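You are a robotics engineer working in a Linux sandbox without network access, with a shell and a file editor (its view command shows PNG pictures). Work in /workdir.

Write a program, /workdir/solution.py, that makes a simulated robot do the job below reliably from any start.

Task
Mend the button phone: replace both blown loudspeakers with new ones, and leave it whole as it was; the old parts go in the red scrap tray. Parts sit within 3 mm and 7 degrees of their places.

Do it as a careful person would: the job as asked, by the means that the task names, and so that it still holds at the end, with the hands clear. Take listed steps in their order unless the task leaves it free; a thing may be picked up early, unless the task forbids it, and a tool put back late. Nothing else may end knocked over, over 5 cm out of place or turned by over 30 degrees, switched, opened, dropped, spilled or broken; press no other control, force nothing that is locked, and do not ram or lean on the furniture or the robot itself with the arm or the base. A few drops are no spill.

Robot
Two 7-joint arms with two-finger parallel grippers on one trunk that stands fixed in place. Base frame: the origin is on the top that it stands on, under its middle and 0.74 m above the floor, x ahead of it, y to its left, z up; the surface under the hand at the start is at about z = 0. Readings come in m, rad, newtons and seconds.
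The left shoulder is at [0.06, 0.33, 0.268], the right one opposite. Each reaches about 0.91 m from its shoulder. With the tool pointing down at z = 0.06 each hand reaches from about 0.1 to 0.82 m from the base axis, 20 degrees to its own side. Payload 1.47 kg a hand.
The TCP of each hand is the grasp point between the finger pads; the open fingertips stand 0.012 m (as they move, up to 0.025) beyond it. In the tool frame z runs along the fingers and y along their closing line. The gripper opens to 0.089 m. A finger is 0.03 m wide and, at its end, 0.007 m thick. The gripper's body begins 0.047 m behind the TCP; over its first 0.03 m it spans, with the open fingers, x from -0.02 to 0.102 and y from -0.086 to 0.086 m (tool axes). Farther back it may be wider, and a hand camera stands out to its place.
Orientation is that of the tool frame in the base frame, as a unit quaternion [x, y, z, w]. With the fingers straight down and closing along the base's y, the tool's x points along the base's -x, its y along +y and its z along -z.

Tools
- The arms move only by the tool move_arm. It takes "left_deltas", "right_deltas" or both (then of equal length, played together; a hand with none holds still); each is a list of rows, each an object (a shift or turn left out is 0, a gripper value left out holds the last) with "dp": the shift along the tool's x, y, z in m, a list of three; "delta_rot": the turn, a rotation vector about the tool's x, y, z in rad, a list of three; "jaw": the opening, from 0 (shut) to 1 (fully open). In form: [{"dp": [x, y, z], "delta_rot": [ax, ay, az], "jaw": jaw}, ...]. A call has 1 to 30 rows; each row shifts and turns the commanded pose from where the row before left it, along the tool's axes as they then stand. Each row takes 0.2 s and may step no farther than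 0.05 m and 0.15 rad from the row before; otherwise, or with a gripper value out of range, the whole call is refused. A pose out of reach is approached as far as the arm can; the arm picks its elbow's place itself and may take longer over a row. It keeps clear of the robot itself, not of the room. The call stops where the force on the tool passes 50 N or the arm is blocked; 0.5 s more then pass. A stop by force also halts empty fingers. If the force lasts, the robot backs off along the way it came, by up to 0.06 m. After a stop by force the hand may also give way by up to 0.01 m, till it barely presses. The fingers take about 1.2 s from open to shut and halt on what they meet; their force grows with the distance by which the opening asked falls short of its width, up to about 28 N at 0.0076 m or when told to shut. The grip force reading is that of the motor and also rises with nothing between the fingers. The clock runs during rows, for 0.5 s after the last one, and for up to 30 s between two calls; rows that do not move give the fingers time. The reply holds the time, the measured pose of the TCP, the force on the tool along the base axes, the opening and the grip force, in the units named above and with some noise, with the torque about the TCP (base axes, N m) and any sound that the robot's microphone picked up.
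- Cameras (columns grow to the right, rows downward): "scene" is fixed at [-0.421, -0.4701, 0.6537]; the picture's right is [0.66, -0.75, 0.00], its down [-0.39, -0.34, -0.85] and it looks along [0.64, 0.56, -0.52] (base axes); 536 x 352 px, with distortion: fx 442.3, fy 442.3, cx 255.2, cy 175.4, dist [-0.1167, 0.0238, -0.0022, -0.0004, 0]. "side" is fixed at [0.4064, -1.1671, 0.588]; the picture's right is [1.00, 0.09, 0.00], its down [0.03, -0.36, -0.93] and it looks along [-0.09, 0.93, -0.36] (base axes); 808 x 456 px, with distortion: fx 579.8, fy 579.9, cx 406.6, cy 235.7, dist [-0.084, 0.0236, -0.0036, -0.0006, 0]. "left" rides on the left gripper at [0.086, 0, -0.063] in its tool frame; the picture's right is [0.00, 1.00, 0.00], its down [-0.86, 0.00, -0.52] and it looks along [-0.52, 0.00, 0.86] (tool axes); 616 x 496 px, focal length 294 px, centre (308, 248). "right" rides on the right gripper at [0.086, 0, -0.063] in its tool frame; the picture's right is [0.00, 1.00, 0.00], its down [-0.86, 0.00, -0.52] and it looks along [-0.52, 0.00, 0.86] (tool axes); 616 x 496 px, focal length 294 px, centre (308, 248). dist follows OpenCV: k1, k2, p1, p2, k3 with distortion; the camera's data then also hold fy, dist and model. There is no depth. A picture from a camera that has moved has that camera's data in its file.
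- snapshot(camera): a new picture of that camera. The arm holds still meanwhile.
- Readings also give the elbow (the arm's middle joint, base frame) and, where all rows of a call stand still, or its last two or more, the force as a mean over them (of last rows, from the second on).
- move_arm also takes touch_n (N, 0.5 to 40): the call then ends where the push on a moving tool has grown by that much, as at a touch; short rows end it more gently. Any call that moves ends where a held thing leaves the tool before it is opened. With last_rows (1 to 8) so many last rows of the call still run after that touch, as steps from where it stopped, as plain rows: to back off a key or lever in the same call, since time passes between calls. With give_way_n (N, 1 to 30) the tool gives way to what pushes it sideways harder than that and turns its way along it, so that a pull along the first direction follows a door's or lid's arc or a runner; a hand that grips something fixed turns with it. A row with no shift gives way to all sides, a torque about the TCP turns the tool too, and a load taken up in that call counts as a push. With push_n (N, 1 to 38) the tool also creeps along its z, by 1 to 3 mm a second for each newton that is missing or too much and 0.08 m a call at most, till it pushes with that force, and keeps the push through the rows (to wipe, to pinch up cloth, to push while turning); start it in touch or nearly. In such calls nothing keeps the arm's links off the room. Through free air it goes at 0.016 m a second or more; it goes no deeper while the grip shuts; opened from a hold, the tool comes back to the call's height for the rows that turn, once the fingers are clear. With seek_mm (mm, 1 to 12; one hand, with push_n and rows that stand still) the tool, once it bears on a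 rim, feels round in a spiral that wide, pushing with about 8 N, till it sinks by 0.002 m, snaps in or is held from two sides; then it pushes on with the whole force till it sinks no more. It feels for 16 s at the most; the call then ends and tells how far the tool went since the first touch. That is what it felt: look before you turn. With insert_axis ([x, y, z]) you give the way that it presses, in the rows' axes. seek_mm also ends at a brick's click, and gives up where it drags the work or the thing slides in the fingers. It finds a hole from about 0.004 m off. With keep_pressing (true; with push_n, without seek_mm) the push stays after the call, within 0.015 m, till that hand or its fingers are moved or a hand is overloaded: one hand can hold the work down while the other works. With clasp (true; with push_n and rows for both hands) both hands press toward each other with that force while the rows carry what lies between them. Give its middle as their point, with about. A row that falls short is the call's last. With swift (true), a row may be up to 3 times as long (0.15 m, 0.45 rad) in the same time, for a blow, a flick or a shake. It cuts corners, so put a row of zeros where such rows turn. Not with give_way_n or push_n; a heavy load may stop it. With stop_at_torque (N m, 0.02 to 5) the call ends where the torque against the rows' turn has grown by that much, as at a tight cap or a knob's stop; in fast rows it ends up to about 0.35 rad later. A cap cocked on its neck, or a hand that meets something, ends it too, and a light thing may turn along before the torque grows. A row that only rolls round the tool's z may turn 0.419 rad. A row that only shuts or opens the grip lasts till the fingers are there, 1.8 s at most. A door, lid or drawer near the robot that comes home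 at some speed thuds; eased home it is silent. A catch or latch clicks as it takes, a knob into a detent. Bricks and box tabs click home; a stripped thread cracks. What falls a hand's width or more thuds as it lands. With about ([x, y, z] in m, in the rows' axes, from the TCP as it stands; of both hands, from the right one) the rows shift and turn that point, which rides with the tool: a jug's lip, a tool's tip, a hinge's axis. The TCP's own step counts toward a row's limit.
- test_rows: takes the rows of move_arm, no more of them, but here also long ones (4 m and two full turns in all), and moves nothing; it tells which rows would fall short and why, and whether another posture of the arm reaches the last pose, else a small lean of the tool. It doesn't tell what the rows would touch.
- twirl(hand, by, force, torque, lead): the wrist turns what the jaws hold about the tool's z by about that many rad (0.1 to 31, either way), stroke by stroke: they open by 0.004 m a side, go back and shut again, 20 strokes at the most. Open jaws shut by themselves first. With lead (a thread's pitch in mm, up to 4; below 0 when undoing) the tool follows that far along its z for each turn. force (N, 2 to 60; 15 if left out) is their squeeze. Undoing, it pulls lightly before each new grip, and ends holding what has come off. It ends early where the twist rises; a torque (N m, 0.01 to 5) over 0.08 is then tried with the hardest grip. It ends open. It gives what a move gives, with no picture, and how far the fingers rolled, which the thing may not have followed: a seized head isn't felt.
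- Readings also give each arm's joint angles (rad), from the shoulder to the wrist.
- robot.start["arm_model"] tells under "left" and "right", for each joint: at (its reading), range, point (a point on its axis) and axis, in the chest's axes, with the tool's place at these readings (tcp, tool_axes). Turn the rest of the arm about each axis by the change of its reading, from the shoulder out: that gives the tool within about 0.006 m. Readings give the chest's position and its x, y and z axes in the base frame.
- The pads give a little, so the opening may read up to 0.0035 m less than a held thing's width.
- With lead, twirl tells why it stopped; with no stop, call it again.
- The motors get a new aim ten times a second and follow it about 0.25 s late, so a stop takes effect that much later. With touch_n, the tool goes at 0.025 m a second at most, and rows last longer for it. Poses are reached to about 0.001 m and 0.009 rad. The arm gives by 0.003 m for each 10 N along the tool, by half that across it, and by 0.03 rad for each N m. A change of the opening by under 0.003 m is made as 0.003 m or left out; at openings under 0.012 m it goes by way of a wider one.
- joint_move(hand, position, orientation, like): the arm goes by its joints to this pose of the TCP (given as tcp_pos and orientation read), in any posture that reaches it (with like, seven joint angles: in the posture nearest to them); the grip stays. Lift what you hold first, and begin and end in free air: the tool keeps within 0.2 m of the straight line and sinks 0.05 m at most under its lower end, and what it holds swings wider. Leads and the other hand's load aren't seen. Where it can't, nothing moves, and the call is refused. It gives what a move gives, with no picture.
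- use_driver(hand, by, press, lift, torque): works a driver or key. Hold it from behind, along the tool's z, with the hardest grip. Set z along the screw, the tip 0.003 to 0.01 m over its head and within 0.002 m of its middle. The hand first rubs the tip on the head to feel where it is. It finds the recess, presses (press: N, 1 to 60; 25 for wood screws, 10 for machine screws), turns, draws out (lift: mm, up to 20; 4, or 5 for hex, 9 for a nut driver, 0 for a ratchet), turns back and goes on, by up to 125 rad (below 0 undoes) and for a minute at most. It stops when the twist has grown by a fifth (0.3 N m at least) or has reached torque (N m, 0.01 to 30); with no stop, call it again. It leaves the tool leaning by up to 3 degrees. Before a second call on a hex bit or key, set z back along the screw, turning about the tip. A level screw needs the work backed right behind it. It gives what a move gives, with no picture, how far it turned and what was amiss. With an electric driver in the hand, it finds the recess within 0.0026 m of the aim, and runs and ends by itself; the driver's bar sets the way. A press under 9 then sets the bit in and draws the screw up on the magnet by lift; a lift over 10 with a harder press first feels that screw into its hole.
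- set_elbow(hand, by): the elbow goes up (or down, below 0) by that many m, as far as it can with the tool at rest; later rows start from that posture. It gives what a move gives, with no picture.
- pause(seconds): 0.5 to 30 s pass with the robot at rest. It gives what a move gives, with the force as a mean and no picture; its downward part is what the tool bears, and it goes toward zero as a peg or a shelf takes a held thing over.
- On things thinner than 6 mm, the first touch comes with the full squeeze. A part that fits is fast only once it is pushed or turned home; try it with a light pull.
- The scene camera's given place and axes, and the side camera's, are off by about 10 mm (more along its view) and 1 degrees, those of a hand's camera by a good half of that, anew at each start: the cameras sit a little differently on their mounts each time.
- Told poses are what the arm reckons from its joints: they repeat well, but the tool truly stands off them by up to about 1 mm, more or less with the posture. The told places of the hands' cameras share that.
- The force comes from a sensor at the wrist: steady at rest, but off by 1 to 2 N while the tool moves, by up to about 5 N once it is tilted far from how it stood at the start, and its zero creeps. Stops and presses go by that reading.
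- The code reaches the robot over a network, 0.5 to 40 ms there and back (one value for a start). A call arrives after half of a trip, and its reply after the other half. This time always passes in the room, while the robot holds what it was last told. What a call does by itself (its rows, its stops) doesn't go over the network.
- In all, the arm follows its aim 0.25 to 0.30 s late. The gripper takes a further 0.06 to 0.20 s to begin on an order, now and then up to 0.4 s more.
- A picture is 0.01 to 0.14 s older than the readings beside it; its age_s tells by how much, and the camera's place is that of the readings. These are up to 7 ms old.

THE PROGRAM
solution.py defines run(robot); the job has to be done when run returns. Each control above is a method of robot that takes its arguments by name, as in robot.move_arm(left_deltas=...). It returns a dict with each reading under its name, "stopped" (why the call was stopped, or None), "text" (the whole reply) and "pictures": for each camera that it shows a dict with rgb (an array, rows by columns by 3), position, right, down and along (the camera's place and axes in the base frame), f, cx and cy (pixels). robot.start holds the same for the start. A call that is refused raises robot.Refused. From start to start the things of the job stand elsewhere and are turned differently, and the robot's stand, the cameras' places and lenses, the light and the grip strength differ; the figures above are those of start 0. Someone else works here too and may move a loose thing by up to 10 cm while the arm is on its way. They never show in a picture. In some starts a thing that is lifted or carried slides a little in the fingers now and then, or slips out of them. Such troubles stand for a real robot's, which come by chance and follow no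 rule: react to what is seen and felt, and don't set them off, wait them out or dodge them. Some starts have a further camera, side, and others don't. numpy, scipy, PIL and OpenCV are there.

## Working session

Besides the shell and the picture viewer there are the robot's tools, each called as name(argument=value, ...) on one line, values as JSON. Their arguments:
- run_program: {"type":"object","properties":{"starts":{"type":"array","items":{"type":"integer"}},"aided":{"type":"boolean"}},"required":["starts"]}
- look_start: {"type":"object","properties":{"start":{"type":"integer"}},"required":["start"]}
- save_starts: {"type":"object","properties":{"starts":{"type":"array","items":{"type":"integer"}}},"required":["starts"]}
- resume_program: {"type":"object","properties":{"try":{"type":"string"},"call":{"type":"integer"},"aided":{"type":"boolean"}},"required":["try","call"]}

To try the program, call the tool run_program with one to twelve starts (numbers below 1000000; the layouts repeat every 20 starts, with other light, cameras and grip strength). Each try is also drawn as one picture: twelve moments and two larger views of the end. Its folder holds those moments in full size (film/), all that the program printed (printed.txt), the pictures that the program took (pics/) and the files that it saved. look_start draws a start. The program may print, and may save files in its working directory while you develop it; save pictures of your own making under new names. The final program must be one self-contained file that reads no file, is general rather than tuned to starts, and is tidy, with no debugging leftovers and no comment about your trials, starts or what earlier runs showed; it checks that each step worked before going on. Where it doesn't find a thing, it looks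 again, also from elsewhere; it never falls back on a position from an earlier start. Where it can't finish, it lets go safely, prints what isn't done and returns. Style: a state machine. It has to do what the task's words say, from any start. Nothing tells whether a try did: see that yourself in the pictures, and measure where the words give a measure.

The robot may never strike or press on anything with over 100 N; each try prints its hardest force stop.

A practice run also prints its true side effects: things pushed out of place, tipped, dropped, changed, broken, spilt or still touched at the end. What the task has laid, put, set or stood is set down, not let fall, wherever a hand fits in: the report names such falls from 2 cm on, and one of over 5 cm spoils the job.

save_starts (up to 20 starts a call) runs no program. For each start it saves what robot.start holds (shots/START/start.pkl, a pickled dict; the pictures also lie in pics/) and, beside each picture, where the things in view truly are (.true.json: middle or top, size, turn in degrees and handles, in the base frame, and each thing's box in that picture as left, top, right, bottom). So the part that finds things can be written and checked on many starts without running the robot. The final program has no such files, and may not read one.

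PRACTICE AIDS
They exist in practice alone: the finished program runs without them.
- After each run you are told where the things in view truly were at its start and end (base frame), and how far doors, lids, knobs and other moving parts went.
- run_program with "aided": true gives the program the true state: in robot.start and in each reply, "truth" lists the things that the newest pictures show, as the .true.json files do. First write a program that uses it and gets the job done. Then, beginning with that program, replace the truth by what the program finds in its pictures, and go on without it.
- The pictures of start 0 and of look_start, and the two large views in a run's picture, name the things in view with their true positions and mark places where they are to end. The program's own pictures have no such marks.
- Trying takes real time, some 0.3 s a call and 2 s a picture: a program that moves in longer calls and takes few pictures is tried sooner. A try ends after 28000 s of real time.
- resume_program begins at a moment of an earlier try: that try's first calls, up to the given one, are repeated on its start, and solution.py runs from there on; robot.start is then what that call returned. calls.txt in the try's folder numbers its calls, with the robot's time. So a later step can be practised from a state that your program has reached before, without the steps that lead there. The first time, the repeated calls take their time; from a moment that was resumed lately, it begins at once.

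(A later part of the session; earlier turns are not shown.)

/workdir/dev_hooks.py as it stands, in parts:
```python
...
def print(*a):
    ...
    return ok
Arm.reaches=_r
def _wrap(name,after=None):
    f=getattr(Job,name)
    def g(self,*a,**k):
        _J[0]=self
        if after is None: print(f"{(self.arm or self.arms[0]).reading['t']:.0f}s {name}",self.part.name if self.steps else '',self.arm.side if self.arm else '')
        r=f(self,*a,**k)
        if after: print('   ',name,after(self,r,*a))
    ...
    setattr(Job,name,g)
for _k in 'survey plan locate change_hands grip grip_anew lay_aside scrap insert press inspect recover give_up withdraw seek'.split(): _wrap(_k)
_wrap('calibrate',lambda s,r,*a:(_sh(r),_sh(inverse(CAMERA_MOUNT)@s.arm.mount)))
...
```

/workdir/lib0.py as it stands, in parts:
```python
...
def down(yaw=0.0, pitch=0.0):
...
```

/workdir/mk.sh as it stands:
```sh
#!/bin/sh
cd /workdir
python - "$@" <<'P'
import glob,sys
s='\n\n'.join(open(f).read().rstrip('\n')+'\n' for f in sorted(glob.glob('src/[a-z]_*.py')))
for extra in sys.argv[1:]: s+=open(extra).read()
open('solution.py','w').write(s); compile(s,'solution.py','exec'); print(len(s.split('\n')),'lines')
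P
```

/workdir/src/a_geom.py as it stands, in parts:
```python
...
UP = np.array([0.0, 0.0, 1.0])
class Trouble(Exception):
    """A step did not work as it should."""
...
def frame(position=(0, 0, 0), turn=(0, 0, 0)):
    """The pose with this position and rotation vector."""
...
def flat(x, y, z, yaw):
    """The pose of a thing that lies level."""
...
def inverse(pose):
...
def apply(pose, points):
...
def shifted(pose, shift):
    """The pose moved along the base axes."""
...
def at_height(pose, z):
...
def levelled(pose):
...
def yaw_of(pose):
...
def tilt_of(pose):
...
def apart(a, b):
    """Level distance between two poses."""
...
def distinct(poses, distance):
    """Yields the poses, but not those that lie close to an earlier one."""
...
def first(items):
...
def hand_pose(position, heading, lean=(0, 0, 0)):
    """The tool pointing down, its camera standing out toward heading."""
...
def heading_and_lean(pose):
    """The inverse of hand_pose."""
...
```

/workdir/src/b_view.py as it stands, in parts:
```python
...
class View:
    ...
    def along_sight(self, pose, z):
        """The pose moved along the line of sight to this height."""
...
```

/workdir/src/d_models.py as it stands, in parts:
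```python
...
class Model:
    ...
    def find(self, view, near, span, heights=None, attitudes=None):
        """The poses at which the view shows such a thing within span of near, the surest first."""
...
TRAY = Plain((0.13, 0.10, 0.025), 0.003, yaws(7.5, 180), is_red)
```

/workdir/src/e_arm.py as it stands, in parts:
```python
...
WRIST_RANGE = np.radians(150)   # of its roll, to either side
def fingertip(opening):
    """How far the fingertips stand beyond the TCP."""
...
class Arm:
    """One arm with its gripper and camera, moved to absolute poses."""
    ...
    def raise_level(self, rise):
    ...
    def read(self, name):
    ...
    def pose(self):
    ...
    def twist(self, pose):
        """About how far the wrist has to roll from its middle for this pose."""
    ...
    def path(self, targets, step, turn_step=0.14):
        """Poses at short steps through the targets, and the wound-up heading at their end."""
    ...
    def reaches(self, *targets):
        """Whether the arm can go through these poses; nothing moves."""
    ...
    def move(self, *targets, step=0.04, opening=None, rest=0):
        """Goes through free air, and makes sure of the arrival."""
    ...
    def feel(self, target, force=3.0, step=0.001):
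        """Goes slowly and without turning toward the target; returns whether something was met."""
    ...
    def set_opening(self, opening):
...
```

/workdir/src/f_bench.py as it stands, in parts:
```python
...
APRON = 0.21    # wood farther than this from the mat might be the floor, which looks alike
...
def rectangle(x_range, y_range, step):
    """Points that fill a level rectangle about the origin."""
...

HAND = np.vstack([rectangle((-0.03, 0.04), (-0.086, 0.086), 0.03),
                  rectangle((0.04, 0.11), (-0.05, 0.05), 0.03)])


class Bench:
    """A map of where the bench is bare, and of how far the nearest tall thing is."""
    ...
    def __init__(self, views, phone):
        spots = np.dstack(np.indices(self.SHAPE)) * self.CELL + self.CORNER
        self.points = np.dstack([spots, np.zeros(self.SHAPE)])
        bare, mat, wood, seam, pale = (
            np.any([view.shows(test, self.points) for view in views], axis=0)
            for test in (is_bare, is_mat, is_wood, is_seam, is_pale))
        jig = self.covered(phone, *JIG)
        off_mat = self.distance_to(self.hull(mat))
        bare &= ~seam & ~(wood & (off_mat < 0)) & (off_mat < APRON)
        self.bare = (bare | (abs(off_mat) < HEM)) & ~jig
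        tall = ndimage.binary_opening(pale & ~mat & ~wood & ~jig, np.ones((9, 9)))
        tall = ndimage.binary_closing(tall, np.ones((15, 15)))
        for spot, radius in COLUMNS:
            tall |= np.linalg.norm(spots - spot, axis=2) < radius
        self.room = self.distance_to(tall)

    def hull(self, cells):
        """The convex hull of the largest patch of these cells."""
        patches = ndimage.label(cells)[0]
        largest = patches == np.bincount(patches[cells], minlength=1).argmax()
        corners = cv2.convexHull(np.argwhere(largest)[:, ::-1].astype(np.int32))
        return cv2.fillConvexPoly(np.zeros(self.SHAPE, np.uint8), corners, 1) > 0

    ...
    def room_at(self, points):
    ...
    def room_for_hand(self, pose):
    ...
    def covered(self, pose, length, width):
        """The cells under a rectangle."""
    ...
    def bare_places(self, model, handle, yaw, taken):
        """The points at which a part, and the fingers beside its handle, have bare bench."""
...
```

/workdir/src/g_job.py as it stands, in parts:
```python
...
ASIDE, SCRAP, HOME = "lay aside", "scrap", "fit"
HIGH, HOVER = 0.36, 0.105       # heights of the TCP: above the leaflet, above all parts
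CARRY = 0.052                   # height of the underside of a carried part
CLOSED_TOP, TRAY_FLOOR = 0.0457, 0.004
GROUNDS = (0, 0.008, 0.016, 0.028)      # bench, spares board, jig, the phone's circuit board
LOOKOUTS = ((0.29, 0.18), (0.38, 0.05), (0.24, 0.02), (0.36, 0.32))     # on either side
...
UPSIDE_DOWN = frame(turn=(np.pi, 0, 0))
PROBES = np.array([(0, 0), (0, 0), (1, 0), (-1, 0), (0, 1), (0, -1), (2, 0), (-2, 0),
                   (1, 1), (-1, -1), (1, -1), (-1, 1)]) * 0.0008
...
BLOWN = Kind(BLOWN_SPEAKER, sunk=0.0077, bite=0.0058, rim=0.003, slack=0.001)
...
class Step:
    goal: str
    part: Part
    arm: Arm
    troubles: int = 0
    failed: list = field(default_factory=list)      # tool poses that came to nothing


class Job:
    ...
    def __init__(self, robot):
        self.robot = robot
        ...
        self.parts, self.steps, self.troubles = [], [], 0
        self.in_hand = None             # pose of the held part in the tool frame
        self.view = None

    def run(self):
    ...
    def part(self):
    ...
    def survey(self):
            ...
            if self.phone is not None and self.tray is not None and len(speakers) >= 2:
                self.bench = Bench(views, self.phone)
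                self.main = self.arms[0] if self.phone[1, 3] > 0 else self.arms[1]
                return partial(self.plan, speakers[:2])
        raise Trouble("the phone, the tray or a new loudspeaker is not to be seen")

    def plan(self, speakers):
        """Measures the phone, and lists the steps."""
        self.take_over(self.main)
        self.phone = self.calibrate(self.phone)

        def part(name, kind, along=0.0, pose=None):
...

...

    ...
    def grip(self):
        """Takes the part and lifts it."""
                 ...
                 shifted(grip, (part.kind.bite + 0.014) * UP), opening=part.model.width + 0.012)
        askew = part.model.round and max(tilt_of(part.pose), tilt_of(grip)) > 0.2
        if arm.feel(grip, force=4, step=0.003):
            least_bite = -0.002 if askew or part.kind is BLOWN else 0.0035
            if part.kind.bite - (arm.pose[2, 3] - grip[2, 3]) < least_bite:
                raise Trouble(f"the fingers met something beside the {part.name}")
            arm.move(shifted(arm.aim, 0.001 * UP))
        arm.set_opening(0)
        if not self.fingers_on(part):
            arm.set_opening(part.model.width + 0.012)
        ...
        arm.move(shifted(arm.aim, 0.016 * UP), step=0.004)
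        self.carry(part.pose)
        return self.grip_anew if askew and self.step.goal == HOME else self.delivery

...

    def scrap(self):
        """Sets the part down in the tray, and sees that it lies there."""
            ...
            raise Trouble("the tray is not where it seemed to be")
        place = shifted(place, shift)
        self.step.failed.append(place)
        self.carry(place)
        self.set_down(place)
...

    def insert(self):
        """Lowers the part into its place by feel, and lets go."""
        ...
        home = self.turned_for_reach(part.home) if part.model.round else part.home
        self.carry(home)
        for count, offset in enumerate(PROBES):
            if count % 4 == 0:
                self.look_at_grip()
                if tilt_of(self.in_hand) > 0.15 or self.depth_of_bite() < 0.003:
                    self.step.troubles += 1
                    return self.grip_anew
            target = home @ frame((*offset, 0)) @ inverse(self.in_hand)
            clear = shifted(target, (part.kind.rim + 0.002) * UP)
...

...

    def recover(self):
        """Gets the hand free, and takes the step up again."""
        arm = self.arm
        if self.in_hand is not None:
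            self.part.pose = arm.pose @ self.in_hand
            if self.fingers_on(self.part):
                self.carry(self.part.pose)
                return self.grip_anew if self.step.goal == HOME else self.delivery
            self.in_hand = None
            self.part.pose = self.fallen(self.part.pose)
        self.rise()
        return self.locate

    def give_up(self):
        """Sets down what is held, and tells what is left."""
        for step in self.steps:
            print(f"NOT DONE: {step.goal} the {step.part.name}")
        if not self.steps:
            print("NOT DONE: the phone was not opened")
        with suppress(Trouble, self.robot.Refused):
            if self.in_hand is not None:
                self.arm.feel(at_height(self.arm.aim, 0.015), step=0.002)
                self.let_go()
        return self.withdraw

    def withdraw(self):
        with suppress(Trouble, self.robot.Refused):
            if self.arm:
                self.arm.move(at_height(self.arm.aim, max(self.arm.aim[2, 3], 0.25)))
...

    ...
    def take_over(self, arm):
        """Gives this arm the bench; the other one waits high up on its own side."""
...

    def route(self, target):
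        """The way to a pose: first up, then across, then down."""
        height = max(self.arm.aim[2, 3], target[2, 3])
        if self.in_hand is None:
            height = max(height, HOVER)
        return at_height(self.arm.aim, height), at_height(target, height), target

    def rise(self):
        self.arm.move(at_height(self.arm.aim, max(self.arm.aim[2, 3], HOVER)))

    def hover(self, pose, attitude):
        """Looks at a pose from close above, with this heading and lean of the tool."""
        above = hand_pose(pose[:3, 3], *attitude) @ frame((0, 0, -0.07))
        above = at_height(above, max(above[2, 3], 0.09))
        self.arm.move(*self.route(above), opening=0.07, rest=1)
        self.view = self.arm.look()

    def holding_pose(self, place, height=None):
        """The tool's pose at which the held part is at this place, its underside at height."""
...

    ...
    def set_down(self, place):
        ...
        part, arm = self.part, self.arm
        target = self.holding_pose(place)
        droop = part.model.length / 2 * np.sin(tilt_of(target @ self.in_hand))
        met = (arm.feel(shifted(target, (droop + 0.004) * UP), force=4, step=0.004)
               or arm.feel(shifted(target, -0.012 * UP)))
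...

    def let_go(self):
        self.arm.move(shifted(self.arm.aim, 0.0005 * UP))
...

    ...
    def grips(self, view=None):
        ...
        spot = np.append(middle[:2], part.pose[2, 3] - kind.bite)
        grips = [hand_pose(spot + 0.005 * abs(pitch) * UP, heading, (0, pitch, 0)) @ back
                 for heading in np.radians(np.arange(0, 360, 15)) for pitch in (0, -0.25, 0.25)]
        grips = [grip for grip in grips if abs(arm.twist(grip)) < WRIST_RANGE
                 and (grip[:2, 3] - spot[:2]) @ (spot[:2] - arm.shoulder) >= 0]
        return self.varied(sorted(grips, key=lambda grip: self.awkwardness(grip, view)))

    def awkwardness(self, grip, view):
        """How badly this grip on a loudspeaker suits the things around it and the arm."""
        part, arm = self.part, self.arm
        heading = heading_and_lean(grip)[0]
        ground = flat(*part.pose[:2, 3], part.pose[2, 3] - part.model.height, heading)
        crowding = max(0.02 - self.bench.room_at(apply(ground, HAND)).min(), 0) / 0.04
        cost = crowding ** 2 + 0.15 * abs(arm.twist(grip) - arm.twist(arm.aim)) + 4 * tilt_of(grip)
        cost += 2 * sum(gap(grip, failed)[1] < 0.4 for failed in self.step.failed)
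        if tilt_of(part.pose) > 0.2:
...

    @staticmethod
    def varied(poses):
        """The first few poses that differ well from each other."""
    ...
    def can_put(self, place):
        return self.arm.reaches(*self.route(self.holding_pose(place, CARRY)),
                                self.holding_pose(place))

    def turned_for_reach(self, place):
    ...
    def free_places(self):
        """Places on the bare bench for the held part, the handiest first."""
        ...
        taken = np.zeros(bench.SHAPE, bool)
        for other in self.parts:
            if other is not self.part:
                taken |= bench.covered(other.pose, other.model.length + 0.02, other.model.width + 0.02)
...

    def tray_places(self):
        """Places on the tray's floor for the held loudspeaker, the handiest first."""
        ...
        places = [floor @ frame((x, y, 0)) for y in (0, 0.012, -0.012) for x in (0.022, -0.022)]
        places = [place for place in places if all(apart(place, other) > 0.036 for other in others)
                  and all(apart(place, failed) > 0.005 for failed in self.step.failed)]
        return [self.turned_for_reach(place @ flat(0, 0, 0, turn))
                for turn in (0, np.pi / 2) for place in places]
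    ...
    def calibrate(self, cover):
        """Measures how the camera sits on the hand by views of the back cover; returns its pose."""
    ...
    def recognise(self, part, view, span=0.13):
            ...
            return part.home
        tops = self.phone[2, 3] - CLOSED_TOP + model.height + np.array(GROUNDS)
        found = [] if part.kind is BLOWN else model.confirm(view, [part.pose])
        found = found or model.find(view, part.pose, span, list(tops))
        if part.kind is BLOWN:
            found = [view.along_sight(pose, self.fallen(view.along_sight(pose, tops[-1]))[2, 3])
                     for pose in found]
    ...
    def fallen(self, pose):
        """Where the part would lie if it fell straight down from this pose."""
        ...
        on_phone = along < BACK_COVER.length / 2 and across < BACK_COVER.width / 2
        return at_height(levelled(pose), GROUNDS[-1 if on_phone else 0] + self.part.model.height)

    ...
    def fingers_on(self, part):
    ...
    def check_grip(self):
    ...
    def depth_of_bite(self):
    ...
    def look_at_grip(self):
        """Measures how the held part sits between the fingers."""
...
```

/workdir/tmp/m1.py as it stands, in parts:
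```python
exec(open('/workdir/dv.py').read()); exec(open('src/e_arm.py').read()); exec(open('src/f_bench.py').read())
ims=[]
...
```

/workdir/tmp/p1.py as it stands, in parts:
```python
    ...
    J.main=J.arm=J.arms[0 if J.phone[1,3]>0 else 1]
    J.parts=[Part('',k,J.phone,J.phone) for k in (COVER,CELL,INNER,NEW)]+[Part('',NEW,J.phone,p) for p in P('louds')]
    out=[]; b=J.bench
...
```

View /workdir/tmp/a.png

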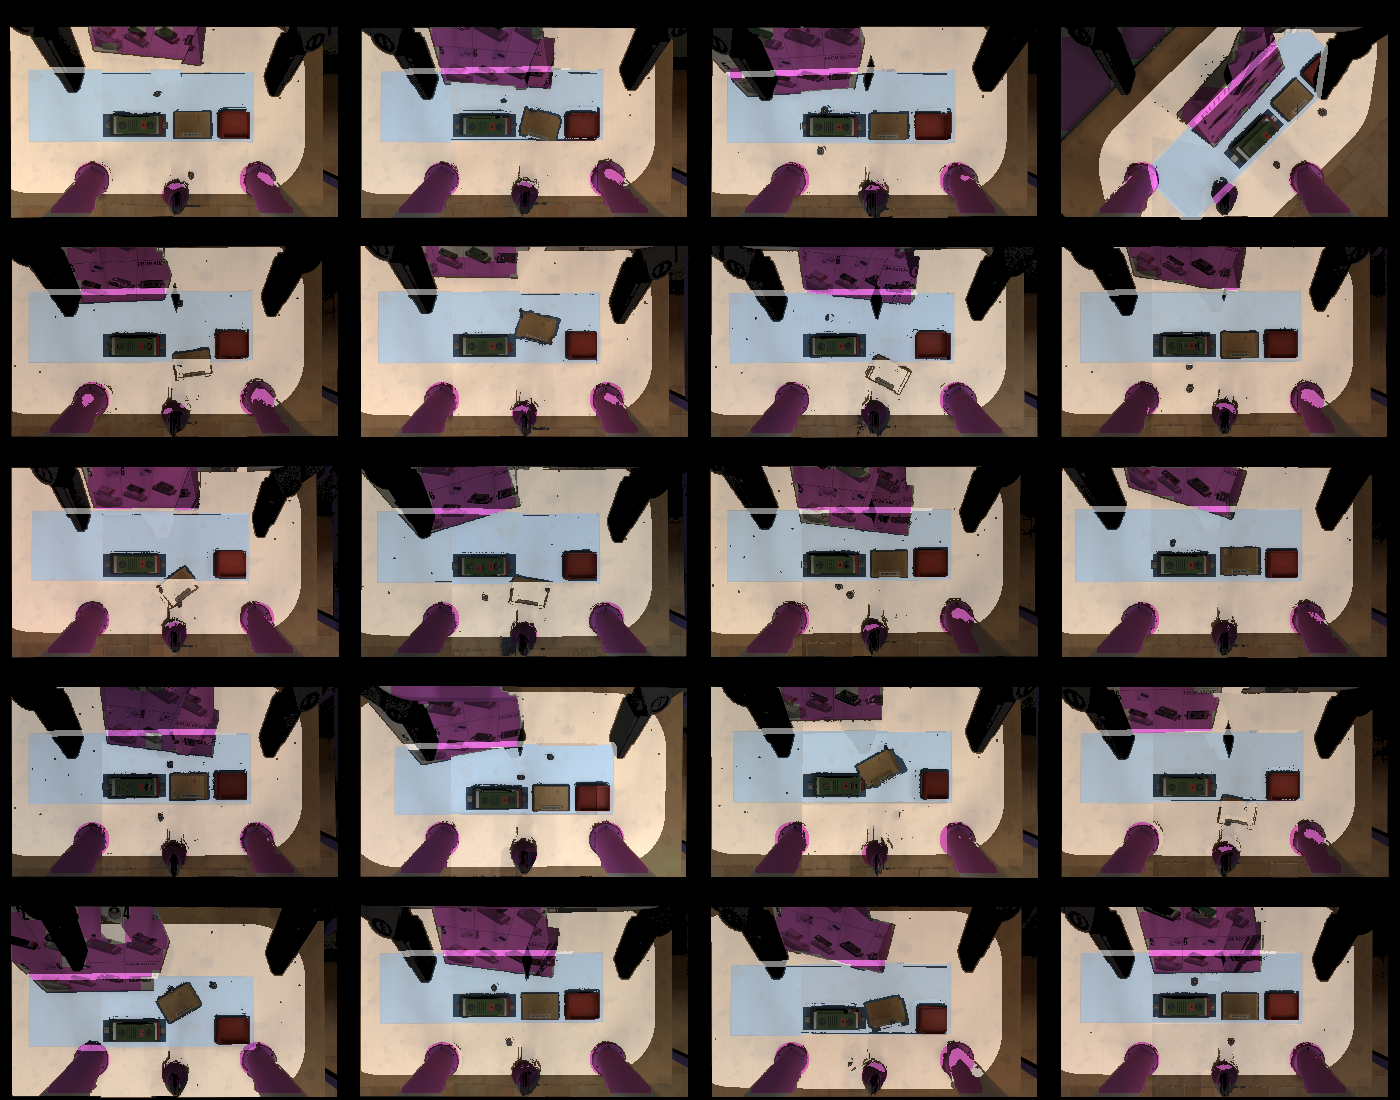

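```bash
cd /workdir; python - <<'E'
def sub(f,a,b,n=1):
    s=open(f).read(); assert s.count(a)>=1,(f,a); assert n==0 or s.count(a)==n,(f,a,s.count(a)); open(f,'w').write(s.replace(a,b))
def between(f,a,b,new):
    s=open(f).read(); i=s.index(a); j=s.index(b,i); open(f,'w').write(s[:i]+new+s[j:])
f='src/f_bench.py'
sub(f,"bare &= ~seam & ~(wood & (off_mat < 0)) & (off_mat < APRON)","bare &= (patch_sizes(seam) < 10) & ~(wood & (off_mat < 0)) & (off_mat < APRON)")
sub(f,'''        patches = ndimage.label(cells)[0]
        largest = patches == np.bincount(patches[cells], minlength=1).argmax()
        corners = cv2.convexHull(np.argwhere(largest)[:, ::-1].astype(np.int32))
''','''        sizes = patch_sizes(cells)
        corners = cv2.convexHull(np.argwhere(sizes == sizes.max())[:, ::-1].astype(np.int32))
''')
sub(f,'''HAND = np.vstack([rectangle((-0.03, 0.04), (-0.086, 0.086), 0.03),
                  rectangle((0.04, 0.11), (-0.05, 0.05), 0.03)])
''','''def patch_sizes(cells):
    """For each of these cells, how many others hang together with it."""
    patches = ndimage.label(cells, np.ones((3, 3)))[0]
    return np.bincount(patches.ravel())[patches] * cells


HAND = np.vstack([rectangle((-0.03, 0.04), (-0.086, 0.086), 0.03),
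                  rectangle((0.04, 0.11), (-0.05, 0.05), 0.03)])
''')
f='src/g_job.py'
sub(f,'''HAND = np.vstack([rectangle((-0.03, 0.04), (-0.086, 0.086), 0.03),
                  rectangle((0.04, 0.11), (-0.05, 0.05), 0.03)])
''','''DETOURS = [flat(0, 0, 0, bearing)[:3, 0] * distance
           for distance in (0.04, 0.08) for bearing in np.radians(np.arange(0, 360, 45))]
''')
sub(f,"CARRY = 0.052  ","CARRY = 0.048  ")
sub(f,"GROUNDS = (0, 0.008, 0.016, 0.028)      # bench, spares board, jig, the phone's circuit board",
 "GROUNDS = (0, 0.008, 0.016, 0.028, 0.042)   # bench, spares board, jig, circuit board, inner cover")
sub(f,"    failed: list = field(default_factory=list)      # tool poses that came to nothing","    failed: list = field(default_factory=list)      # grips that came to nothing")
sub(f,"""        self.in_hand = None             # pose of the held part in the tool frame
""","""        self.in_hand = None             # pose of the held part in the tool frame
        self.tried = []                 # places at which the hand has set something down, or tried to
""")
sub(f,"""                self.bench = Bench(views, self.phone)
""","")
sub(f,"return partial(self.plan, speakers[:2])","return partial(self.plan, views, speakers[:2])")
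sub(f,'''    def plan(self, speakers):
        """Measures the phone, and lists the steps."""
        self.take_over(self.main)
        self.phone = self.calibrate(self.phone)
''','''    def plan(self, views, speakers):
        """Measures the phone and the height of the bench, maps the bench, and lists the steps."""
        self.take_over(self.main)
        self.phone = self.calibrate(self.phone)
        rise = self.phone[2, 3] - CLOSED_TOP
        self.phone = at_height(self.phone, CLOSED_TOP)
        for arm in self.arms:
            arm.raise_level(rise)
        for view in views:
            view.tool = shifted(view.tool, -rise * UP)
        self.bench = Bench(views, self.phone)
''')
between(f,"        askew = part.model.round and max(","        arm.set_opening(0)\n",'''        if arm.feel(grip, force=4, step=0.003):
            least_bite = -0.002 if part.kind is BLOWN or tilt_of(part.pose) > 0.2 else 0.0015
            if part.kind.bite - (arm.pose[2, 3] - grip[2, 3]) < least_bite:
                raise Trouble(f"the fingers met something beside the {part.name}")
            arm.move(shifted(arm.aim, 0.001 * UP))
''')
between(f,"        self.carry(part.pose)\n        return self.grip_anew if askew","    def scrap(self):",'''        self.lift()
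        return self.deliver

    def deliver(self):
        return {ASIDE: self.lay_aside, SCRAP: self.scrap, HOME: self.insert}[self.step.goal]

    def lay_aside(self):
        place = first(pose for pose in self.free_places() if self.can_put(pose))
        if place is None:
            raise Trouble(f"there is no room for the {self.part.name}")
        self.carry(place)
        self.look_at_grip()
        self.set_down(place)
        return self.next_step

''')
sub(f,"""        place = shifted(place, shift)
        self.step.failed.append(place)
""","""        place = shifted(place, shift)
""")
sub(f,"""        self.carry(home)
        for count, offset in enumerate(PROBES):
            if count % 4 == 0:
                self.look_at_grip()
                if tilt_of(self.in_hand) > 0.15 or self.depth_of_bite() < 0.003:
                    self.step.troubles += 1
                    return self.grip_anew
""","""        self.check_squareness()
        self.carry(home)
        for count, offset in enumerate(PROBES):
            if count % 4 == 0:
                self.look_at_grip()
                self.check_squareness()
""")
between(f,"    def recover(self):","    def withdraw(self):",'''    def recover(self):
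        """Takes the step up again; a part that would not go in is first laid down to be gripped anew."""
        if self.in_hand is not None:
            self.part.pose = self.arm.pose @ self.in_hand
            if self.fingers_on(self.part):
                self.lift()
                if self.step.goal == HOME:
                    self.steps.insert(0, Step(ASIDE, self.part, self.arm))
                return self.deliver
            self.in_hand = None
            self.part.pose = self.fallen(self.part.pose)
        self.rise()
        return self.locate

    def give_up(self):
        """Tells what is left, and sets down what is held."""
        for step in self.steps:
            print(f"NOT DONE: {step.goal} the {step.part.name}")
        if not self.steps:
            print("NOT DONE: the phone was not opened")
        if self.in_hand is not None:
            with suppress(Trouble, self.robot.Refused):
                self.arm.feel(self.raised(self.arm.aim, -0.005), step=0.002)
            with suppress(Trouble, self.robot.Refused):
                self.let_go()
        return self.withdraw

''')
between(f,"    def route(self, target):","    def rise(self):",'''    def route(self, target):
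        """The way to a pose: first up, then across, around or over tall things, then down."""
        height = max(self.arm.aim[2, 3], target[2, 3], HOVER if self.in_hand is None else 0)
        start, end = at_height(self.arm.aim, height), at_height(target, height)
        if self.bench is None or height >= HIGH - 0.01:
            return start, end, target
        straight = self.arm.path([end], 0.04, 0.4)[0]
        detours = ([shifted(straight[len(straight) // 2], shift), end] for shift in DETOURS)
        way = first(way for way in chain([[end]], detours) if self.is_clear(way))
        return start, *(way or [at_height(start, HIGH), at_height(end, HIGH)]), target

    def is_clear(self, way):
        """Whether the hand stays off tall things, or no closer to them than at the way's ends."""
        room = [self.bench.room_for_hand(pose) for pose in self.arm.path(way, 0.03, 0.3)[0]]
        return min(room) > min(room[0], room[-1], 0) - 0.015

''')
between(f,"    def holding_pose(self, place, height=None):","    def let_go(self):",'''    def holding_pose(self, place):
        """The tool's pose at which the held part stands at this place."""
        held = self.in_hand
        if self.part.model.round or tilt_of(held) > 0.15:
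            held = UPSIDE_DOWN @ levelled(UPSIDE_DOWN @ held)
        return self.raised(levelled(place) @ inverse(held), place[2, 3] - self.part.model.height)

    def raised(self, tool, height):
        """The tool's pose moved up or down till the held part's lowest point is at this height."""
        model, held = self.part.model, tool @ self.in_hand
        depth = model.height * np.cos(tilt_of(held)) + model.length / 2 * np.sin(tilt_of(held))
        return shifted(tool, (height + depth - held[2, 3]) * UP)

    def lift(self):
        self.arm.move(self.raised(self.arm.aim, CARRY), step=0.03, rest=1)
        self.check_grip()

    def carry(self, place):
        self.arm.move(*self.route(self.raised(self.holding_pose(place), CARRY)), step=0.03, rest=1)
        self.check_grip()

    def set_down(self, place):
        """Lowers the held part till it stands, and lets go."""
        arm, target = self.arm, self.holding_pose(place)
        self.tried.append(place)
        met = (arm.feel(shifted(target, 0.004 * UP), force=4, step=0.004)
               or arm.feel(shifted(target, -0.012 * UP)))
        self.check_grip()
        if not met or arm.pose[2, 3] - target[2, 3] > 0.005:
            raise Trouble(f"the {self.part.name} found no level ground to stand on")
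        self.part.pose = place
        self.let_go()

''')
between(f,"        grips = [hand_pose(spot + 0.005","        return self.varied(",'''        grips = [hand_pose(spot + 0.005 * abs(pitch) * UP, heading, (0, pitch, 0)) @ back
                 for heading in np.radians(np.arange(0, 360, 15)) for pitch in (0, -0.25, 0.25)]
        grips = [grip for grip in grips if abs(arm.twist(grip)) < WRIST_RANGE
                 and (grip[:2, 3] - spot[:2]) @ (spot[:2] - arm.shoulder) > -1e-6]
        grips += [grip @ frame((offset, 0, 0)) for grip in grips for offset in (0.008, -0.008)
                  if tilt_of(grip) < 0.1]
''')
between(f,"        heading = heading_and_lean(grip)[0]\n        ground","        cost += 2 * sum(gap",'''        tips = apply(grip, (0, 0, fingertip(part.model.width)))
        ground = flat(*tips[:2], part.pose[2, 3] - part.model.height, heading_and_lean(grip)[0])
        crowding = max(0.02 - self.bench.room_for_hand(ground), 0) / 0.04
        cost = crowding ** 2 + 0.15 * abs(arm.twist(grip) - arm.twist(arm.aim)) + 4 * tilt_of(grip)
        cost += 60 * apart(ground, part.pose @ frame((0, 0, -part.model.height / 2)))
''')
sub(f,'''        return self.arm.reaches(*self.route(self.holding_pose(place, CARRY)),
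                                self.holding_pose(place))
''','''        target = self.holding_pose(place)
        return self.arm.reaches(*self.route(self.raised(target, CARRY)), target)
''')
between(f,"        for other in self.parts:\n            if other is not self.part:","    def tray_places(self):",'''        for pose, thing in [(self.tray, TRAY)] + [(part.pose, part.model) for part in self.parts
                                                  if part is not self.part]:
            margin = 0.04 if thing.round else 0.02
            taken |= bench.covered(pose, thing.length + margin, thing.width + margin)
        rated, handle = [], self.handle()
        for turn in np.pi / 4 * np.arange(-2, 3):
            yaw = yaw_of(self.phone) + turn
            points = bench.bare_places(model, handle, yaw, taken)
            hand = apply(flat(0, 0, 0, yaw), (handle, 0, 0)) + points
            fair = bench.room_at(hand) > 0.09
            for arm in self.arms:
                distance = np.linalg.norm(hand[:, :2] - arm.shoulder, axis=1)
                fair &= (distance > 0.215) & ((distance < 0.65) | (arm not in (self.arm, self.main)))
            cost = np.linalg.norm(points[:, :2] - self.phone[:2, 3], axis=1) + 0.06 * abs(turn)
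            for tried in self.tried:
                cost += 0.1 * (np.linalg.norm(points[:, :2] - tried[:2, 3], axis=1) < 0.05)
            rated += [(c, *point[:2], yaw) for c, point in zip(cost[fair], points[fair])]
        places = (flat(x, y, model.height, yaw) for _, x, y, yaw in sorted(rated))
        if model.round:
            places = map(self.turned_for_reach, places)
        places = (place for place in places if bench.room_for_hand(self.holding_pose(place)) > 0)
        return sorted(islice(distinct(places, 0.04), 16),
                      key=lambda place: not self.is_clear([self.holding_pose(place)]))

''')
sub(f,'''        places = [place for place in places if all(apart(place, other) > 0.036 for other in others)
                  and all(apart(place, failed) > 0.005 for failed in self.step.failed)]
''','''        places = [place for place in places if all(apart(place, other) > 0.036 for other in others)]
        places.sort(key=lambda place: sum(apart(place, tried) < 0.01 for tried in self.tried))
''')
sub(f,"tops = self.phone[2, 3] - CLOSED_TOP + model.height + np.array(GROUNDS)","tops = [ground + model.height for ground in GROUNDS]")
sub(f,"model.find(view, part.pose, span, list(tops))","model.find(view, part.pose, span, tops)")
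sub(f,"view.along_sight(pose, tops[-1])","view.along_sight(pose, tops[3])")
sub(f,"GROUNDS[-1 if on_phone else 0]","GROUNDS[3 if on_phone else 0]")
sub(f,'''    @staticmethod
    def centred(''','''    def check_squareness(self):
        if tilt_of(self.in_hand) > 0.15 or self.depth_of_bite() < 0.003:
            raise Trouble(f"the {self.part.name} sits badly between the fingers")

    @staticmethod
    def centred(''')
sub('dev_hooks.py',"grip grip_anew lay_aside","grip lay_aside")
sub('dev_hooks.py',"Arm.reaches=_r\n","""Arm.reaches=_r
_mv=Arm.move
def _m(self,*t,**k):
    if len(t)>3: print('      detour',[p[:3,3]*1e3 for p in t])
    return _mv(self,*t,**k)
Arm.move=_m
""")
E
./mk.sh dev_hooks.py; sed -i 's/J.parts=\[Part/J.tried=[]; J.parts=[Part/' tmp/p1.py; python tmp/p1.py
```

```text
1467 lines
0 [(16, 0.2), (16, 0.2), (16, 0.1), (16, 0.4)]
1 [(16, 0.2), (16, 0.3), (16, 0.1), (16, 0.6)]
2 [(16, 0.1), (16, 0.2), (16, 0.1), (16, 0.4)]
3 [(9, 0.1), (16, 0.1), (16, 0.1), (16, 0.3)]
4 [(16, 0.2), (16, 0.2), (16, 0.2), (16, 0.4)]
5 [(16, 0.2), (16, 0.2), (16, 0.1), (16, 0.3)]
6 [(16, 0.2), (16, 0.2), (16, 0.1), (16, 0.8)]
7 [(16, 0.2), (16, 0.2), (16, 0.1), (16, 0.6)]
8 [(16, 0.2), (16, 0.2), (16, 0.2), (16, 0.5)]
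9 [(16, 0.2), (16, 0.2), (16, 0.2), (16, 0.6)]
10 [(16, 0.2), (16, 0.3), (16, 0.2), (16, 0.4)]
11 [(16, 0.1), (16, 0.2), (16, 0.1), (16, 0.3)]
12 [(16, 0.2), (16, 0.2), (16, 0.1), (16, 0.6)]
13 [(16, 0.2), (16, 0.2), (16, 0.1), (16, 0.4)]
14 [(16, 0.2), (16, 0.2), (16, 0.1), (16, 0.4)]
15 [(16, 0.2), (16, 0.2), (16, 0.2), (16, 0.6)]
16 [(16, 0.2), (16, 0.1), (16, 0.2), (16, 0.4)]
17 [(16, 0.2), (16, 0.2), (16, 0.1), (16, 0.4)]
18 [(16, 0.2), (16, 0.3), (16, 0.2), (16, 0.5)]
19 [(16, 0.3), (16, 0.2), (16, 0.2), (16, 0.4)]
```

View /workdir/tmp/a.png

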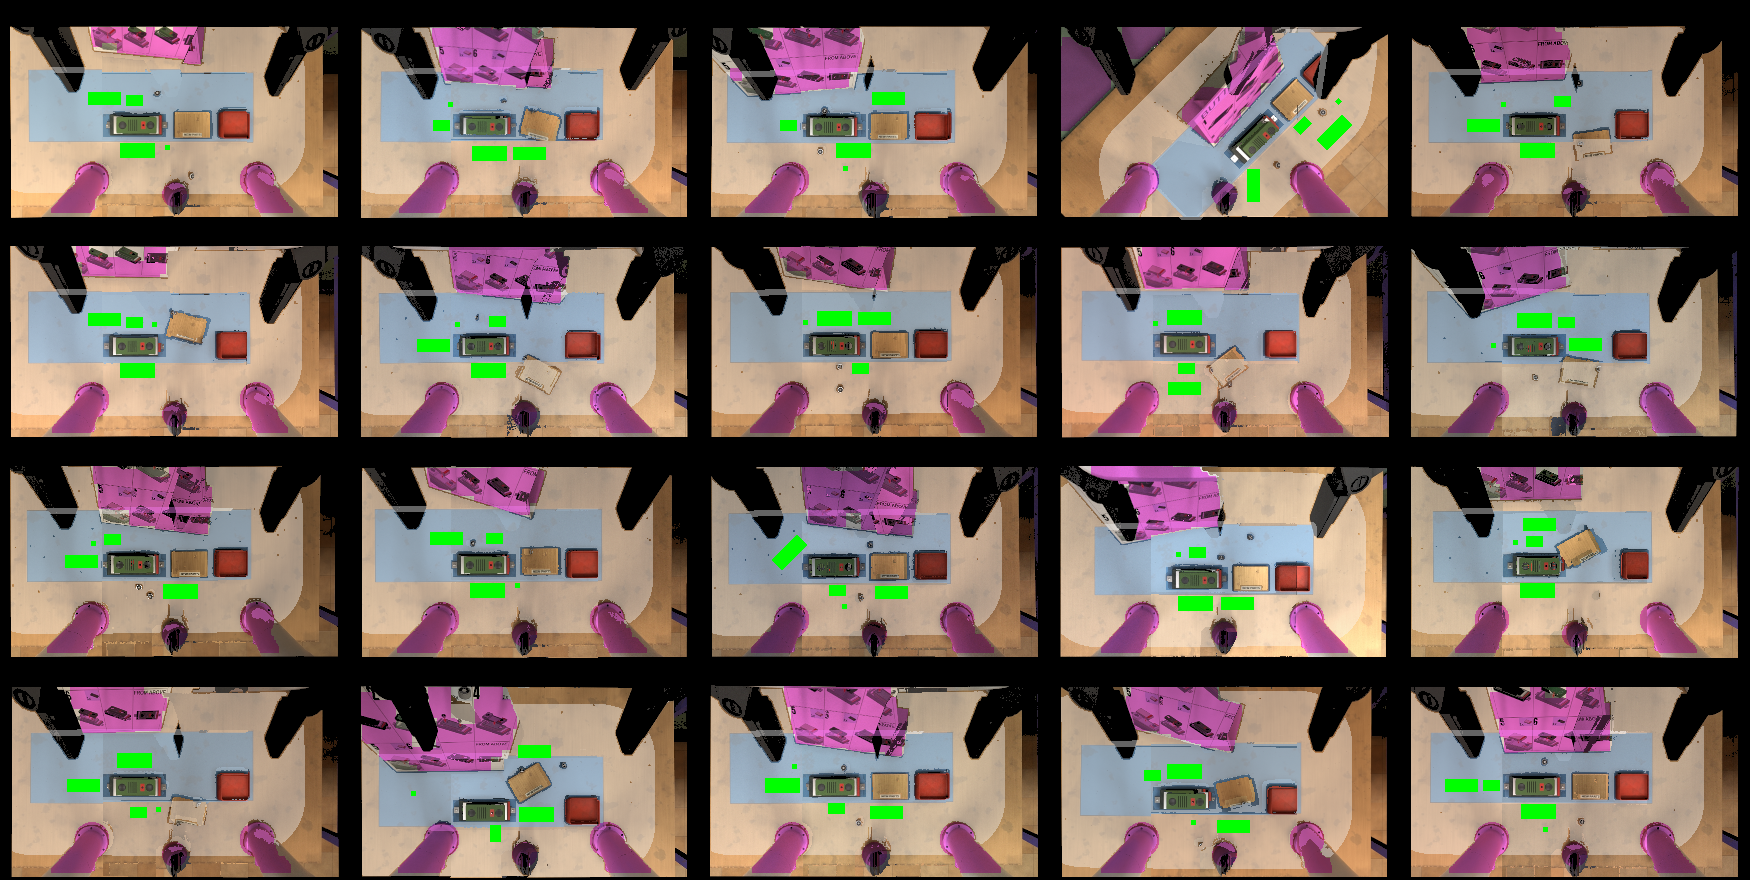

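run_program(starts=[2,3,16,18,6,13], aided=true)

```text
start 2: the program ran to its end; ended at 313 s after 265 calls; force stops 0; side effects: none; picture: runs/019_start2/film.png
truly, at the start (base frame, m): new loudspeaker middle [0.177, 0.205, 0.005], turned -161.0 degrees; new loudspeaker middle [0.337, 0.189, 0.005], turned -98.0 degrees; button phone body middle [0.275, 0.16, 0.024], turned -90.0 degrees; green back cover middle [0.275, 0.16, 0.038], turned -90.0 degrees; red scrap tray top [0.275, -0.225, 0.004], turned -90.0 degrees; spares board middle [0.275, -0.06, 0.004], turned -90.0 degrees; button phone leaflet middle [0.507, 0.29, 0.133], turned -86.0 degrees; red scrap tray middle [0.275, -0.225, 0.013], turned -90.0 degrees
truly, at the end (base frame, m): new loudspeaker middle [0.275, 0.111, 0.033], turned 139.0 degrees; new loudspeaker middle [0.275, 0.209, 0.033], turned -23.0 degrees; button phone body middle [0.275, 0.16, 0.024], turned -90.0 degrees; green back cover middle [0.275, 0.16, 0.038], turned -90.0 degrees; red scrap tray top [0.275, -0.225, 0.004], turned -90.0 degrees; button phone leaflet middle [0.507, 0.29, 0.133], turned -86.0 degrees; spares board middle [0.275, -0.06, 0.004], turned -90.0 degrees; mug middle [0.69, -0.46, 0.048], turned 50.0 degrees
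real 756s; done 11; ['trouble: the new loudspeaker sits badly between the fingers']

start 3: the program ran to its end; ended at 378 s after 281 calls; force stops 0; side effects: none; picture: runs/019_start3/film.png
truly, at the start (base frame, m): new loudspeaker middle [0.119, -0.209, 0.005], turned 42.0 degrees; new loudspeaker middle [0.332, -0.394, 0.005], turned -124.0 degrees; button phone body middle [0.223, -0.117, 0.024], turned -45.0 degrees; green back cover middle [0.223, -0.117, 0.038], turned -45.0 degrees; red scrap tray top [0.495, -0.389, 0.004], turned -45.0 degrees; button phone leaflet middle [0.413, -0.024, 0.133], turned -42.0 degrees; spares board middle [0.378, -0.272, 0.004], turned -45.0 degrees; red scrap tray middle [0.495, -0.389, 0.013], turned -45.0 degrees
truly, at the end (base frame, m): new loudspeaker middle [0.257, -0.151, 0.033], turned -50.0 degrees; new loudspeaker middle [0.188, -0.082, 0.033], turned 116.0 degrees; button phone body middle [0.223, -0.117, 0.024], turned -45.0 degrees; green back cover middle [0.223, -0.117, 0.038], turned -45.0 degrees; blown loudspeaker middle [0.515, -0.404, 0.009], turned 135.0 degrees; blown loudspeaker middle [0.483, -0.371, 0.009], turned -45.0 degrees; red scrap tray top [0.495, -0.389, 0.004], turned -45.0 degrees; button phone leaflet middle [0.413, -0.024, 0.133], turned -42.0 degrees; spares board middle [0.378, -0.272, 0.004], turned -45.0 degrees
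real 918s; done 11; ['trouble: the new loudspeaker sits badly between the fingers', 'trouble: the right hand did not arrive (stopped in row 1 (right hand): the held thing left']

start 16: the program ran to its end; ended at 102 s after 86 calls; force stops 0; side effects: none; picture: runs/019_start16/film.png
truly, at the start (base frame, m): new loudspeaker middle [0.333, 0.015, 0.01], turned -157.0 degrees; new loudspeaker middle [0.353, -0.153, 0.005], turned 105.0 degrees; button phone body middle [0.175, 0.16, 0.024], turned -90.0 degrees; green back cover middle [0.175, 0.16, 0.038], turned -90.0 degrees; red scrap tray top [0.175, -0.225, 0.004], turned -90.0 degrees; button phone leaflet middle [0.426, 0.297, 0.133], turned -89.0 degrees; spares board middle [0.286, -0.017, 0.004], turned -60.0 degrees; red scrap tray middle [0.175, -0.225, 0.013], turned -90.0 degrees
truly, at the end (base frame, m): new loudspeaker middle [0.333, 0.015, 0.01], turned -157.0 degrees; new loudspeaker middle [0.353, -0.153, 0.005], turned 105.0 degrees; button phone body middle [0.175, 0.16, 0.024], turned -90.0 degrees; green back cover middle [0.175, 0.16, 0.038], turned -90.0 degrees; red scrap tray top [0.175, -0.225, 0.004], turned -90.0 degrees; button phone leaflet middle [0.426, 0.297, 0.133], turned -89.0 degrees; spares board middle [0.286, -0.017, 0.004], turned -60.0 degrees; mug middle [0.59, -0.46, 0.048], turned 50.0 degrees
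real 240s; done 0; ['trouble: the fingers missed the back cover', 'trouble: the fingers missed the back cover', 'trouble: the fingers missed the back cover', 'trouble: the left hand did not arrive (out of reach)', 'trouble: the fingers missed the back cover', 'trouble: the fingers missed the back cover', 'trouble: the fingers missed the back cover', 'trouble: the left hand did not arrive (out of reach)', 'NOT DONE: lay aside the back cover', 'NOT DONE: lay aside the battery', 'NOT DONE: lay aside the inner cover', 'NOT DONE: scrap the blown loudspeaker']

start 18: the program ran to its end; ended at 289 s after 231 calls; force stops 0; side effects: none; picture: runs/019_start18/film.png
truly, at the start (base frame, m): new loudspeaker middle [0.212, -0.064, 0.013], turned -59.0 degrees; new loudspeaker middle [0.047, 0.096, 0.005], turned 79.0 degrees; button phone body middle [0.225, 0.16, 0.024], turned -90.0 degrees; green back cover middle [0.225, 0.16, 0.038], turned -90.0 degrees; red scrap tray top [0.225, -0.225, 0.004], turned -90.0 degrees; button phone leaflet middle [0.547, 0.143, 0.133], turned -104.0 degrees; spares board middle [0.247, -0.045, 0.004], turned -78.0 degrees; red scrap tray middle [0.225, -0.225, 0.013], turned -90.0 degrees
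truly, at the end (base frame, m): new loudspeaker middle [0.226, 0.111, 0.033], turned -76.0 degrees; new loudspeaker middle [0.225, 0.209, 0.033], turned -55.0 degrees; button phone body middle [0.225, 0.16, 0.024], turned -90.0 degrees; green back cover middle [0.225, 0.16, 0.038], turned -90.0 degrees; blown loudspeaker middle [0.23, -0.25, 0.009], turned -103.0 degrees; blown loudspeaker middle [0.221, -0.202, 0.009], turned -91.0 degrees; red scrap tray top [0.225, -0.225, 0.004], turned -90.0 degrees; spares board middle [0.247, -0.045, 0.004], turned -78.0 degrees; button phone leaflet middle [0.547, 0.143, 0.133], turned -104.0 degrees; mug middle [0.64, -0.46, 0.048], turned 50.0 degrees
real 709s; done 10; []

start 6: the program ran to its end; ended at 306 s after 255 calls; force stops 0; side effects: none; picture: runs/019_start6/film.png
truly, at the start (base frame, m): new loudspeaker middle [0.226, 0.001, 0.009], turned 69.0 degrees; new loudspeaker middle [0.39, 0.193, 0.005], turned -27.0 degrees; button phone body middle [0.275, 0.16, 0.024], turned -90.0 degrees; green back cover middle [0.275, 0.16, 0.038], turned -90.0 degrees; red scrap tray top [0.275, -0.225, 0.004], turned -90.0 degrees; button phone leaflet middle [0.563, 0.054, 0.133], turned -97.0 degrees; red scrap tray middle [0.275, -0.225, 0.013], turned -90.0 degrees; spares board middle [0.161, -0.053, 0.004], turned -117.0 degrees
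truly, at the end (base frame, m): new loudspeaker middle [0.275, 0.209, 0.033], turned 101.0 degrees; new loudspeaker middle [0.275, 0.111, 0.033], turned 17.0 degrees; button phone body middle [0.275, 0.16, 0.024], turned -90.0 degrees; green back cover middle [0.275, 0.16, 0.038], turned -90.0 degrees; blown loudspeaker middle [0.278, -0.247, 0.009], turned -90.0 degrees; blown loudspeaker middle [0.279, -0.203, 0.009], turned -89.0 degrees; red scrap tray top [0.275, -0.225, 0.004], turned -90.0 degrees; button phone leaflet middle [0.563, 0.054, 0.133], turned -97.0 degrees; spares board middle [0.161, -0.053, 0.004], turned -117.0 degrees
real 747s; done 11; ['trouble: the new loudspeaker sits badly between the fingers']

start 13: the program ran to its end; ended at 868 s after 378 calls; force stops 0; side effects: none; picture: runs/019_start13/film.png
truly, at the start (base frame, m): new loudspeaker middle [0.391, -0.107, 0.005], turned 121.0 degrees; new loudspeaker middle [0.308, 0.01, 0.005], turned 41.0 degrees; button phone body middle [0.225, 0.11, 0.024], turned -90.0 degrees; green back cover middle [0.225, 0.11, 0.038], turned -90.0 degrees; red scrap tray top [0.225, -0.275, 0.004], turned -90.0 degrees; button phone leaflet middle [0.501, 0.225, 0.133], turned -79.0 degrees; spares board middle [0.225, -0.11, 0.004], turned -90.0 degrees; red scrap tray middle [0.225, -0.275, 0.013], turned -90.0 degrees
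truly, at the end (base frame, m): new loudspeaker middle [0.321, 0.196, 0.011], turned 179.0 degrees; new loudspeaker middle [0.308, 0.01, 0.005], turned 41.0 degrees; thick phone battery middle [0.328, 0.113, 0.006], turned -90.0 degrees; button phone body middle [0.225, 0.11, 0.024], turned -90.0 degrees; grey inner cover middle [0.121, -0.052, 0.007], turned -90.0 degrees; green back cover middle [0.124, 0.112, 0.008], turned -90.0 degrees; blown loudspeaker middle [0.228, -0.301, 0.009], turned -90.0 degrees; blown loudspeaker middle [0.231, -0.255, 0.009], turned -90.0 degrees; red scrap tray top [0.225, -0.275, 0.004], turned -90.0 degrees; spares board middle [0.225, -0.11, 0.004], turned -90.0 degrees; red scrap tray middle [0.225, -0.275, 0.013], turned -90.0 degrees; mug middle [0.64, -0.51, 0.048], turned 50.0 degrees
real 1946s; done 6; ['trouble: the left hand did not arrive (stopped in row 6 (left hand): the held thing left t', 'trouble: it found no way there; nothing moved', 'trouble: it found no way there; nothing moved', 'trouble: it found no way there; nothing moved', 'trouble: it found no way there; nothing moved', 'trouble: it found no way there; nothing moved', 'trouble: the new loudspeaker sits badly between the fingers', 'trouble: the new loudspeaker is not where it seemed to be', 'NOT DONE: fit the new loudspeaker', 'NOT DONE: fit the new loudspeaker', 'NOT DONE: fit the inner cover', 'NOT DONE: fit the battery']
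```

```bash
cd /workdir; cut -c1-200 runs/019_start16/log.txt | sed -n 10,48p; echo ------; grep -n -B8 -A22 "held thing left" runs/019_start3/log.txt | cut -c1-200 | head -60
```

```text
      no reach left [178.5 191.3 115.7] -90 0.45
      look v008 
      look v009 
    calibrate (array([175.2, 160.3,  66.3,   0. ,   0. , -89.9]), array([  3.6,   7.2, -15.9,   0.1,  -0.3,  -0.2]))
44s locate back cover left
      look v010 [([0.175, 0.16, 0.038], -90.0, 0)]
    recognise (array([175.3, 159.9,  45.9,   0.1,  -0.1, -89.9]), 'home', array([ 0.3,  0.2,  0.2,  0.1, -0.1,  0. ]))
46s grip back cover left
       49.2 {'touch_n': 4}   [175.  160.1  56.2] [0.0, 0.1, 0.1] 0.0705
trouble: the fingers missed the back cover
53s recover back cover left
54s locate back cover left
      look v011 [([0.175, 0.16, 0.038], -90.0, 0)]
    recognise (array([175.2, 160.1,  45.9,  -0. ,  -0. , -90. ]), 'home', array([ 0.1, -0. ,  0.2, -0. , -0. , -0. ]))
55s grip back cover left
       58.5 {'touch_n': 4}   [175.  125.3  56.1] [-0.1, -0.1, 0.2] 0.0705
trouble: the fingers missed the back cover
62s recover back cover left
63s locate back cover left
      look v012 [([0.175, 0.16, 0.038], -90.0, 0)]
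    recognise (array([175.2, 160.1,  46.1,   0.1,  -0.1, -90. ]), 'home', array([ 0.2, -0. ,  0.4,  0.1, -0.1, -0. ]))
64s grip back cover left
       67.8 {'touch_n': 4}   [175.3 195.1  79.8] [0.2, -0.1, 0.1] 0.0699
trouble: the fingers missed the back cover
71s recover back cover left
trouble: the left hand did not arrive (out of reach)
72s recover back cover left
73s locate back cover left
      look v013 [([0.175, 0.16, 0.038], -90.0, 0)]
    recognise (array([175.1, 159.7,  45.9,   0.2,  -0.1, -89.9]), 'home', array([ 0.5, -0.1,  0.2,  0.2, -0.1, -0. ]))
74s grip back cover left
       77.7 {'touch_n': 4}   [174.9 159.6  57. ] [0.0, -0.3, 0.2] 0.0699
trouble: the fingers missed the back cover
81s recover back cover left
82s locate back cover left
      look v014 [([0.175, 0.16, 0.038], -90.0, 0)]
    recognise (array([174.9, 160. ,  45.9,   0.2,  -0. , -89.9]), 'home', array([ 0.2, -0.3,  0.2,  0.2, -0. , -0. ]))
84s grip back cover left
       86.8 {'touch_n': 4}   [174.8 125.1  56.8] [-0.1, -0.2, 0.0] 0.0697
------
175-      look v040 [([0.222, -0.117, 0.054], -45.0, 0)]
176-    look_at_grip [  0.4   0.1 -10.6   0.1   0.1  -0.2]
177-       331.9 {'touch_n': 3.0} row 14 (right hand): touch  [ 222.6 -115.9   57.5] [-0.2, -0.9, 1.0] 0.058
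178-       off home [-0.   0.6  1.2 -0.   0.  -0. ]
179-335s press back cover right
180-      look v041 [([0.223, -0.116, 0.039], -45.0, 0)]
181-    lies_at_home (np.True_, array([-0.2,  0.5,  1.4, -0.1,  0.1,  0.1]))
182-       342.4 {'touch_n': 24} row 20 (right hand): touch ['heard: snap'] [ 223.5 -115.6   71.1] [-0.4, -1.9, 5.6] 0.0232
183:       342.9  row 1 (right hand): the held thing left the tool; the commanded pose is now the measured one  [ 222.5 -117.    72.9] [-0.1, -0.1, -0.1] 0.0173
184:trouble: the right hand did not arrive (stopped in row 1 (right hand): the held thing left the tool; the commanded pose is now the measured one)
185-343s recover back cover right
186-344s locate back cover right
187-      detour [array([ 222.4, -117.3,  117.1]), array([ 182.6, -116.7,  111.1]), array([ 222.8, -116.2,  117.1]), array([ 222.8, -116.2,  117.1])]
188-      look v042 [([0.223, -0.117, 0.038], -45.0, 0)]
189-    recognise (array([ 222.1, -116.6,   45.9,   -0.1,    0.1,  -44.9]), 'home', array([-0.3, -0.3,  0.2, -0.1,  0.1,  0. ]))
190-350s grip back cover right
191-       353.3 {'touch_n': 4}   [ 221.7 -116.4   57.4] [-0.3, 0.0, 0.0] 0.0704
192-       356.6   ['heard: pop'] [ 221.6 -116.5   73.1] [-0.2, -0.1, -0.3] 0.058
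193-358s insert back cover right
194-      look v043 [([0.223, -0.117, 0.056], -45.0, 0)]
195-    look_at_grip [ -0.2   0.1 -11.9  -0.1   0.  179.9]
196-       363.2 {'touch_n': 3.0} row 14 (right hand): touch  [ 222.4 -116.2   58.9] [-0.6, 0.0, 0.5] 0.058
197-       off home [-0.2  0.1  1.3  0.  -0.   0. ]
198-366s press back cover right
199-      look v044 [([0.223, -0.117, 0.039], -45.0, 0)]
200-    lies_at_home (np.True_, array([-0.2, -0.1,  1. , -0. ,  0.1,  0.1]))
201-       374.1 {'touch_n': 24} row 23 (right hand): touch ['heard: snap'] [ 224.8 -114.5   70.9] [0.3, 0.3, 3.9] 0.0196
202-375s inspect back cover right
203-      look v045 [([0.223, -0.117, 0.038], -45.0, 0)]
204-    lies_at_home (np.True_, array([-0.2, -0.3, -0.1, -0.1,  0.1,  0.1]))
205-done: fit the back cover
206-377s withdraw  right
```

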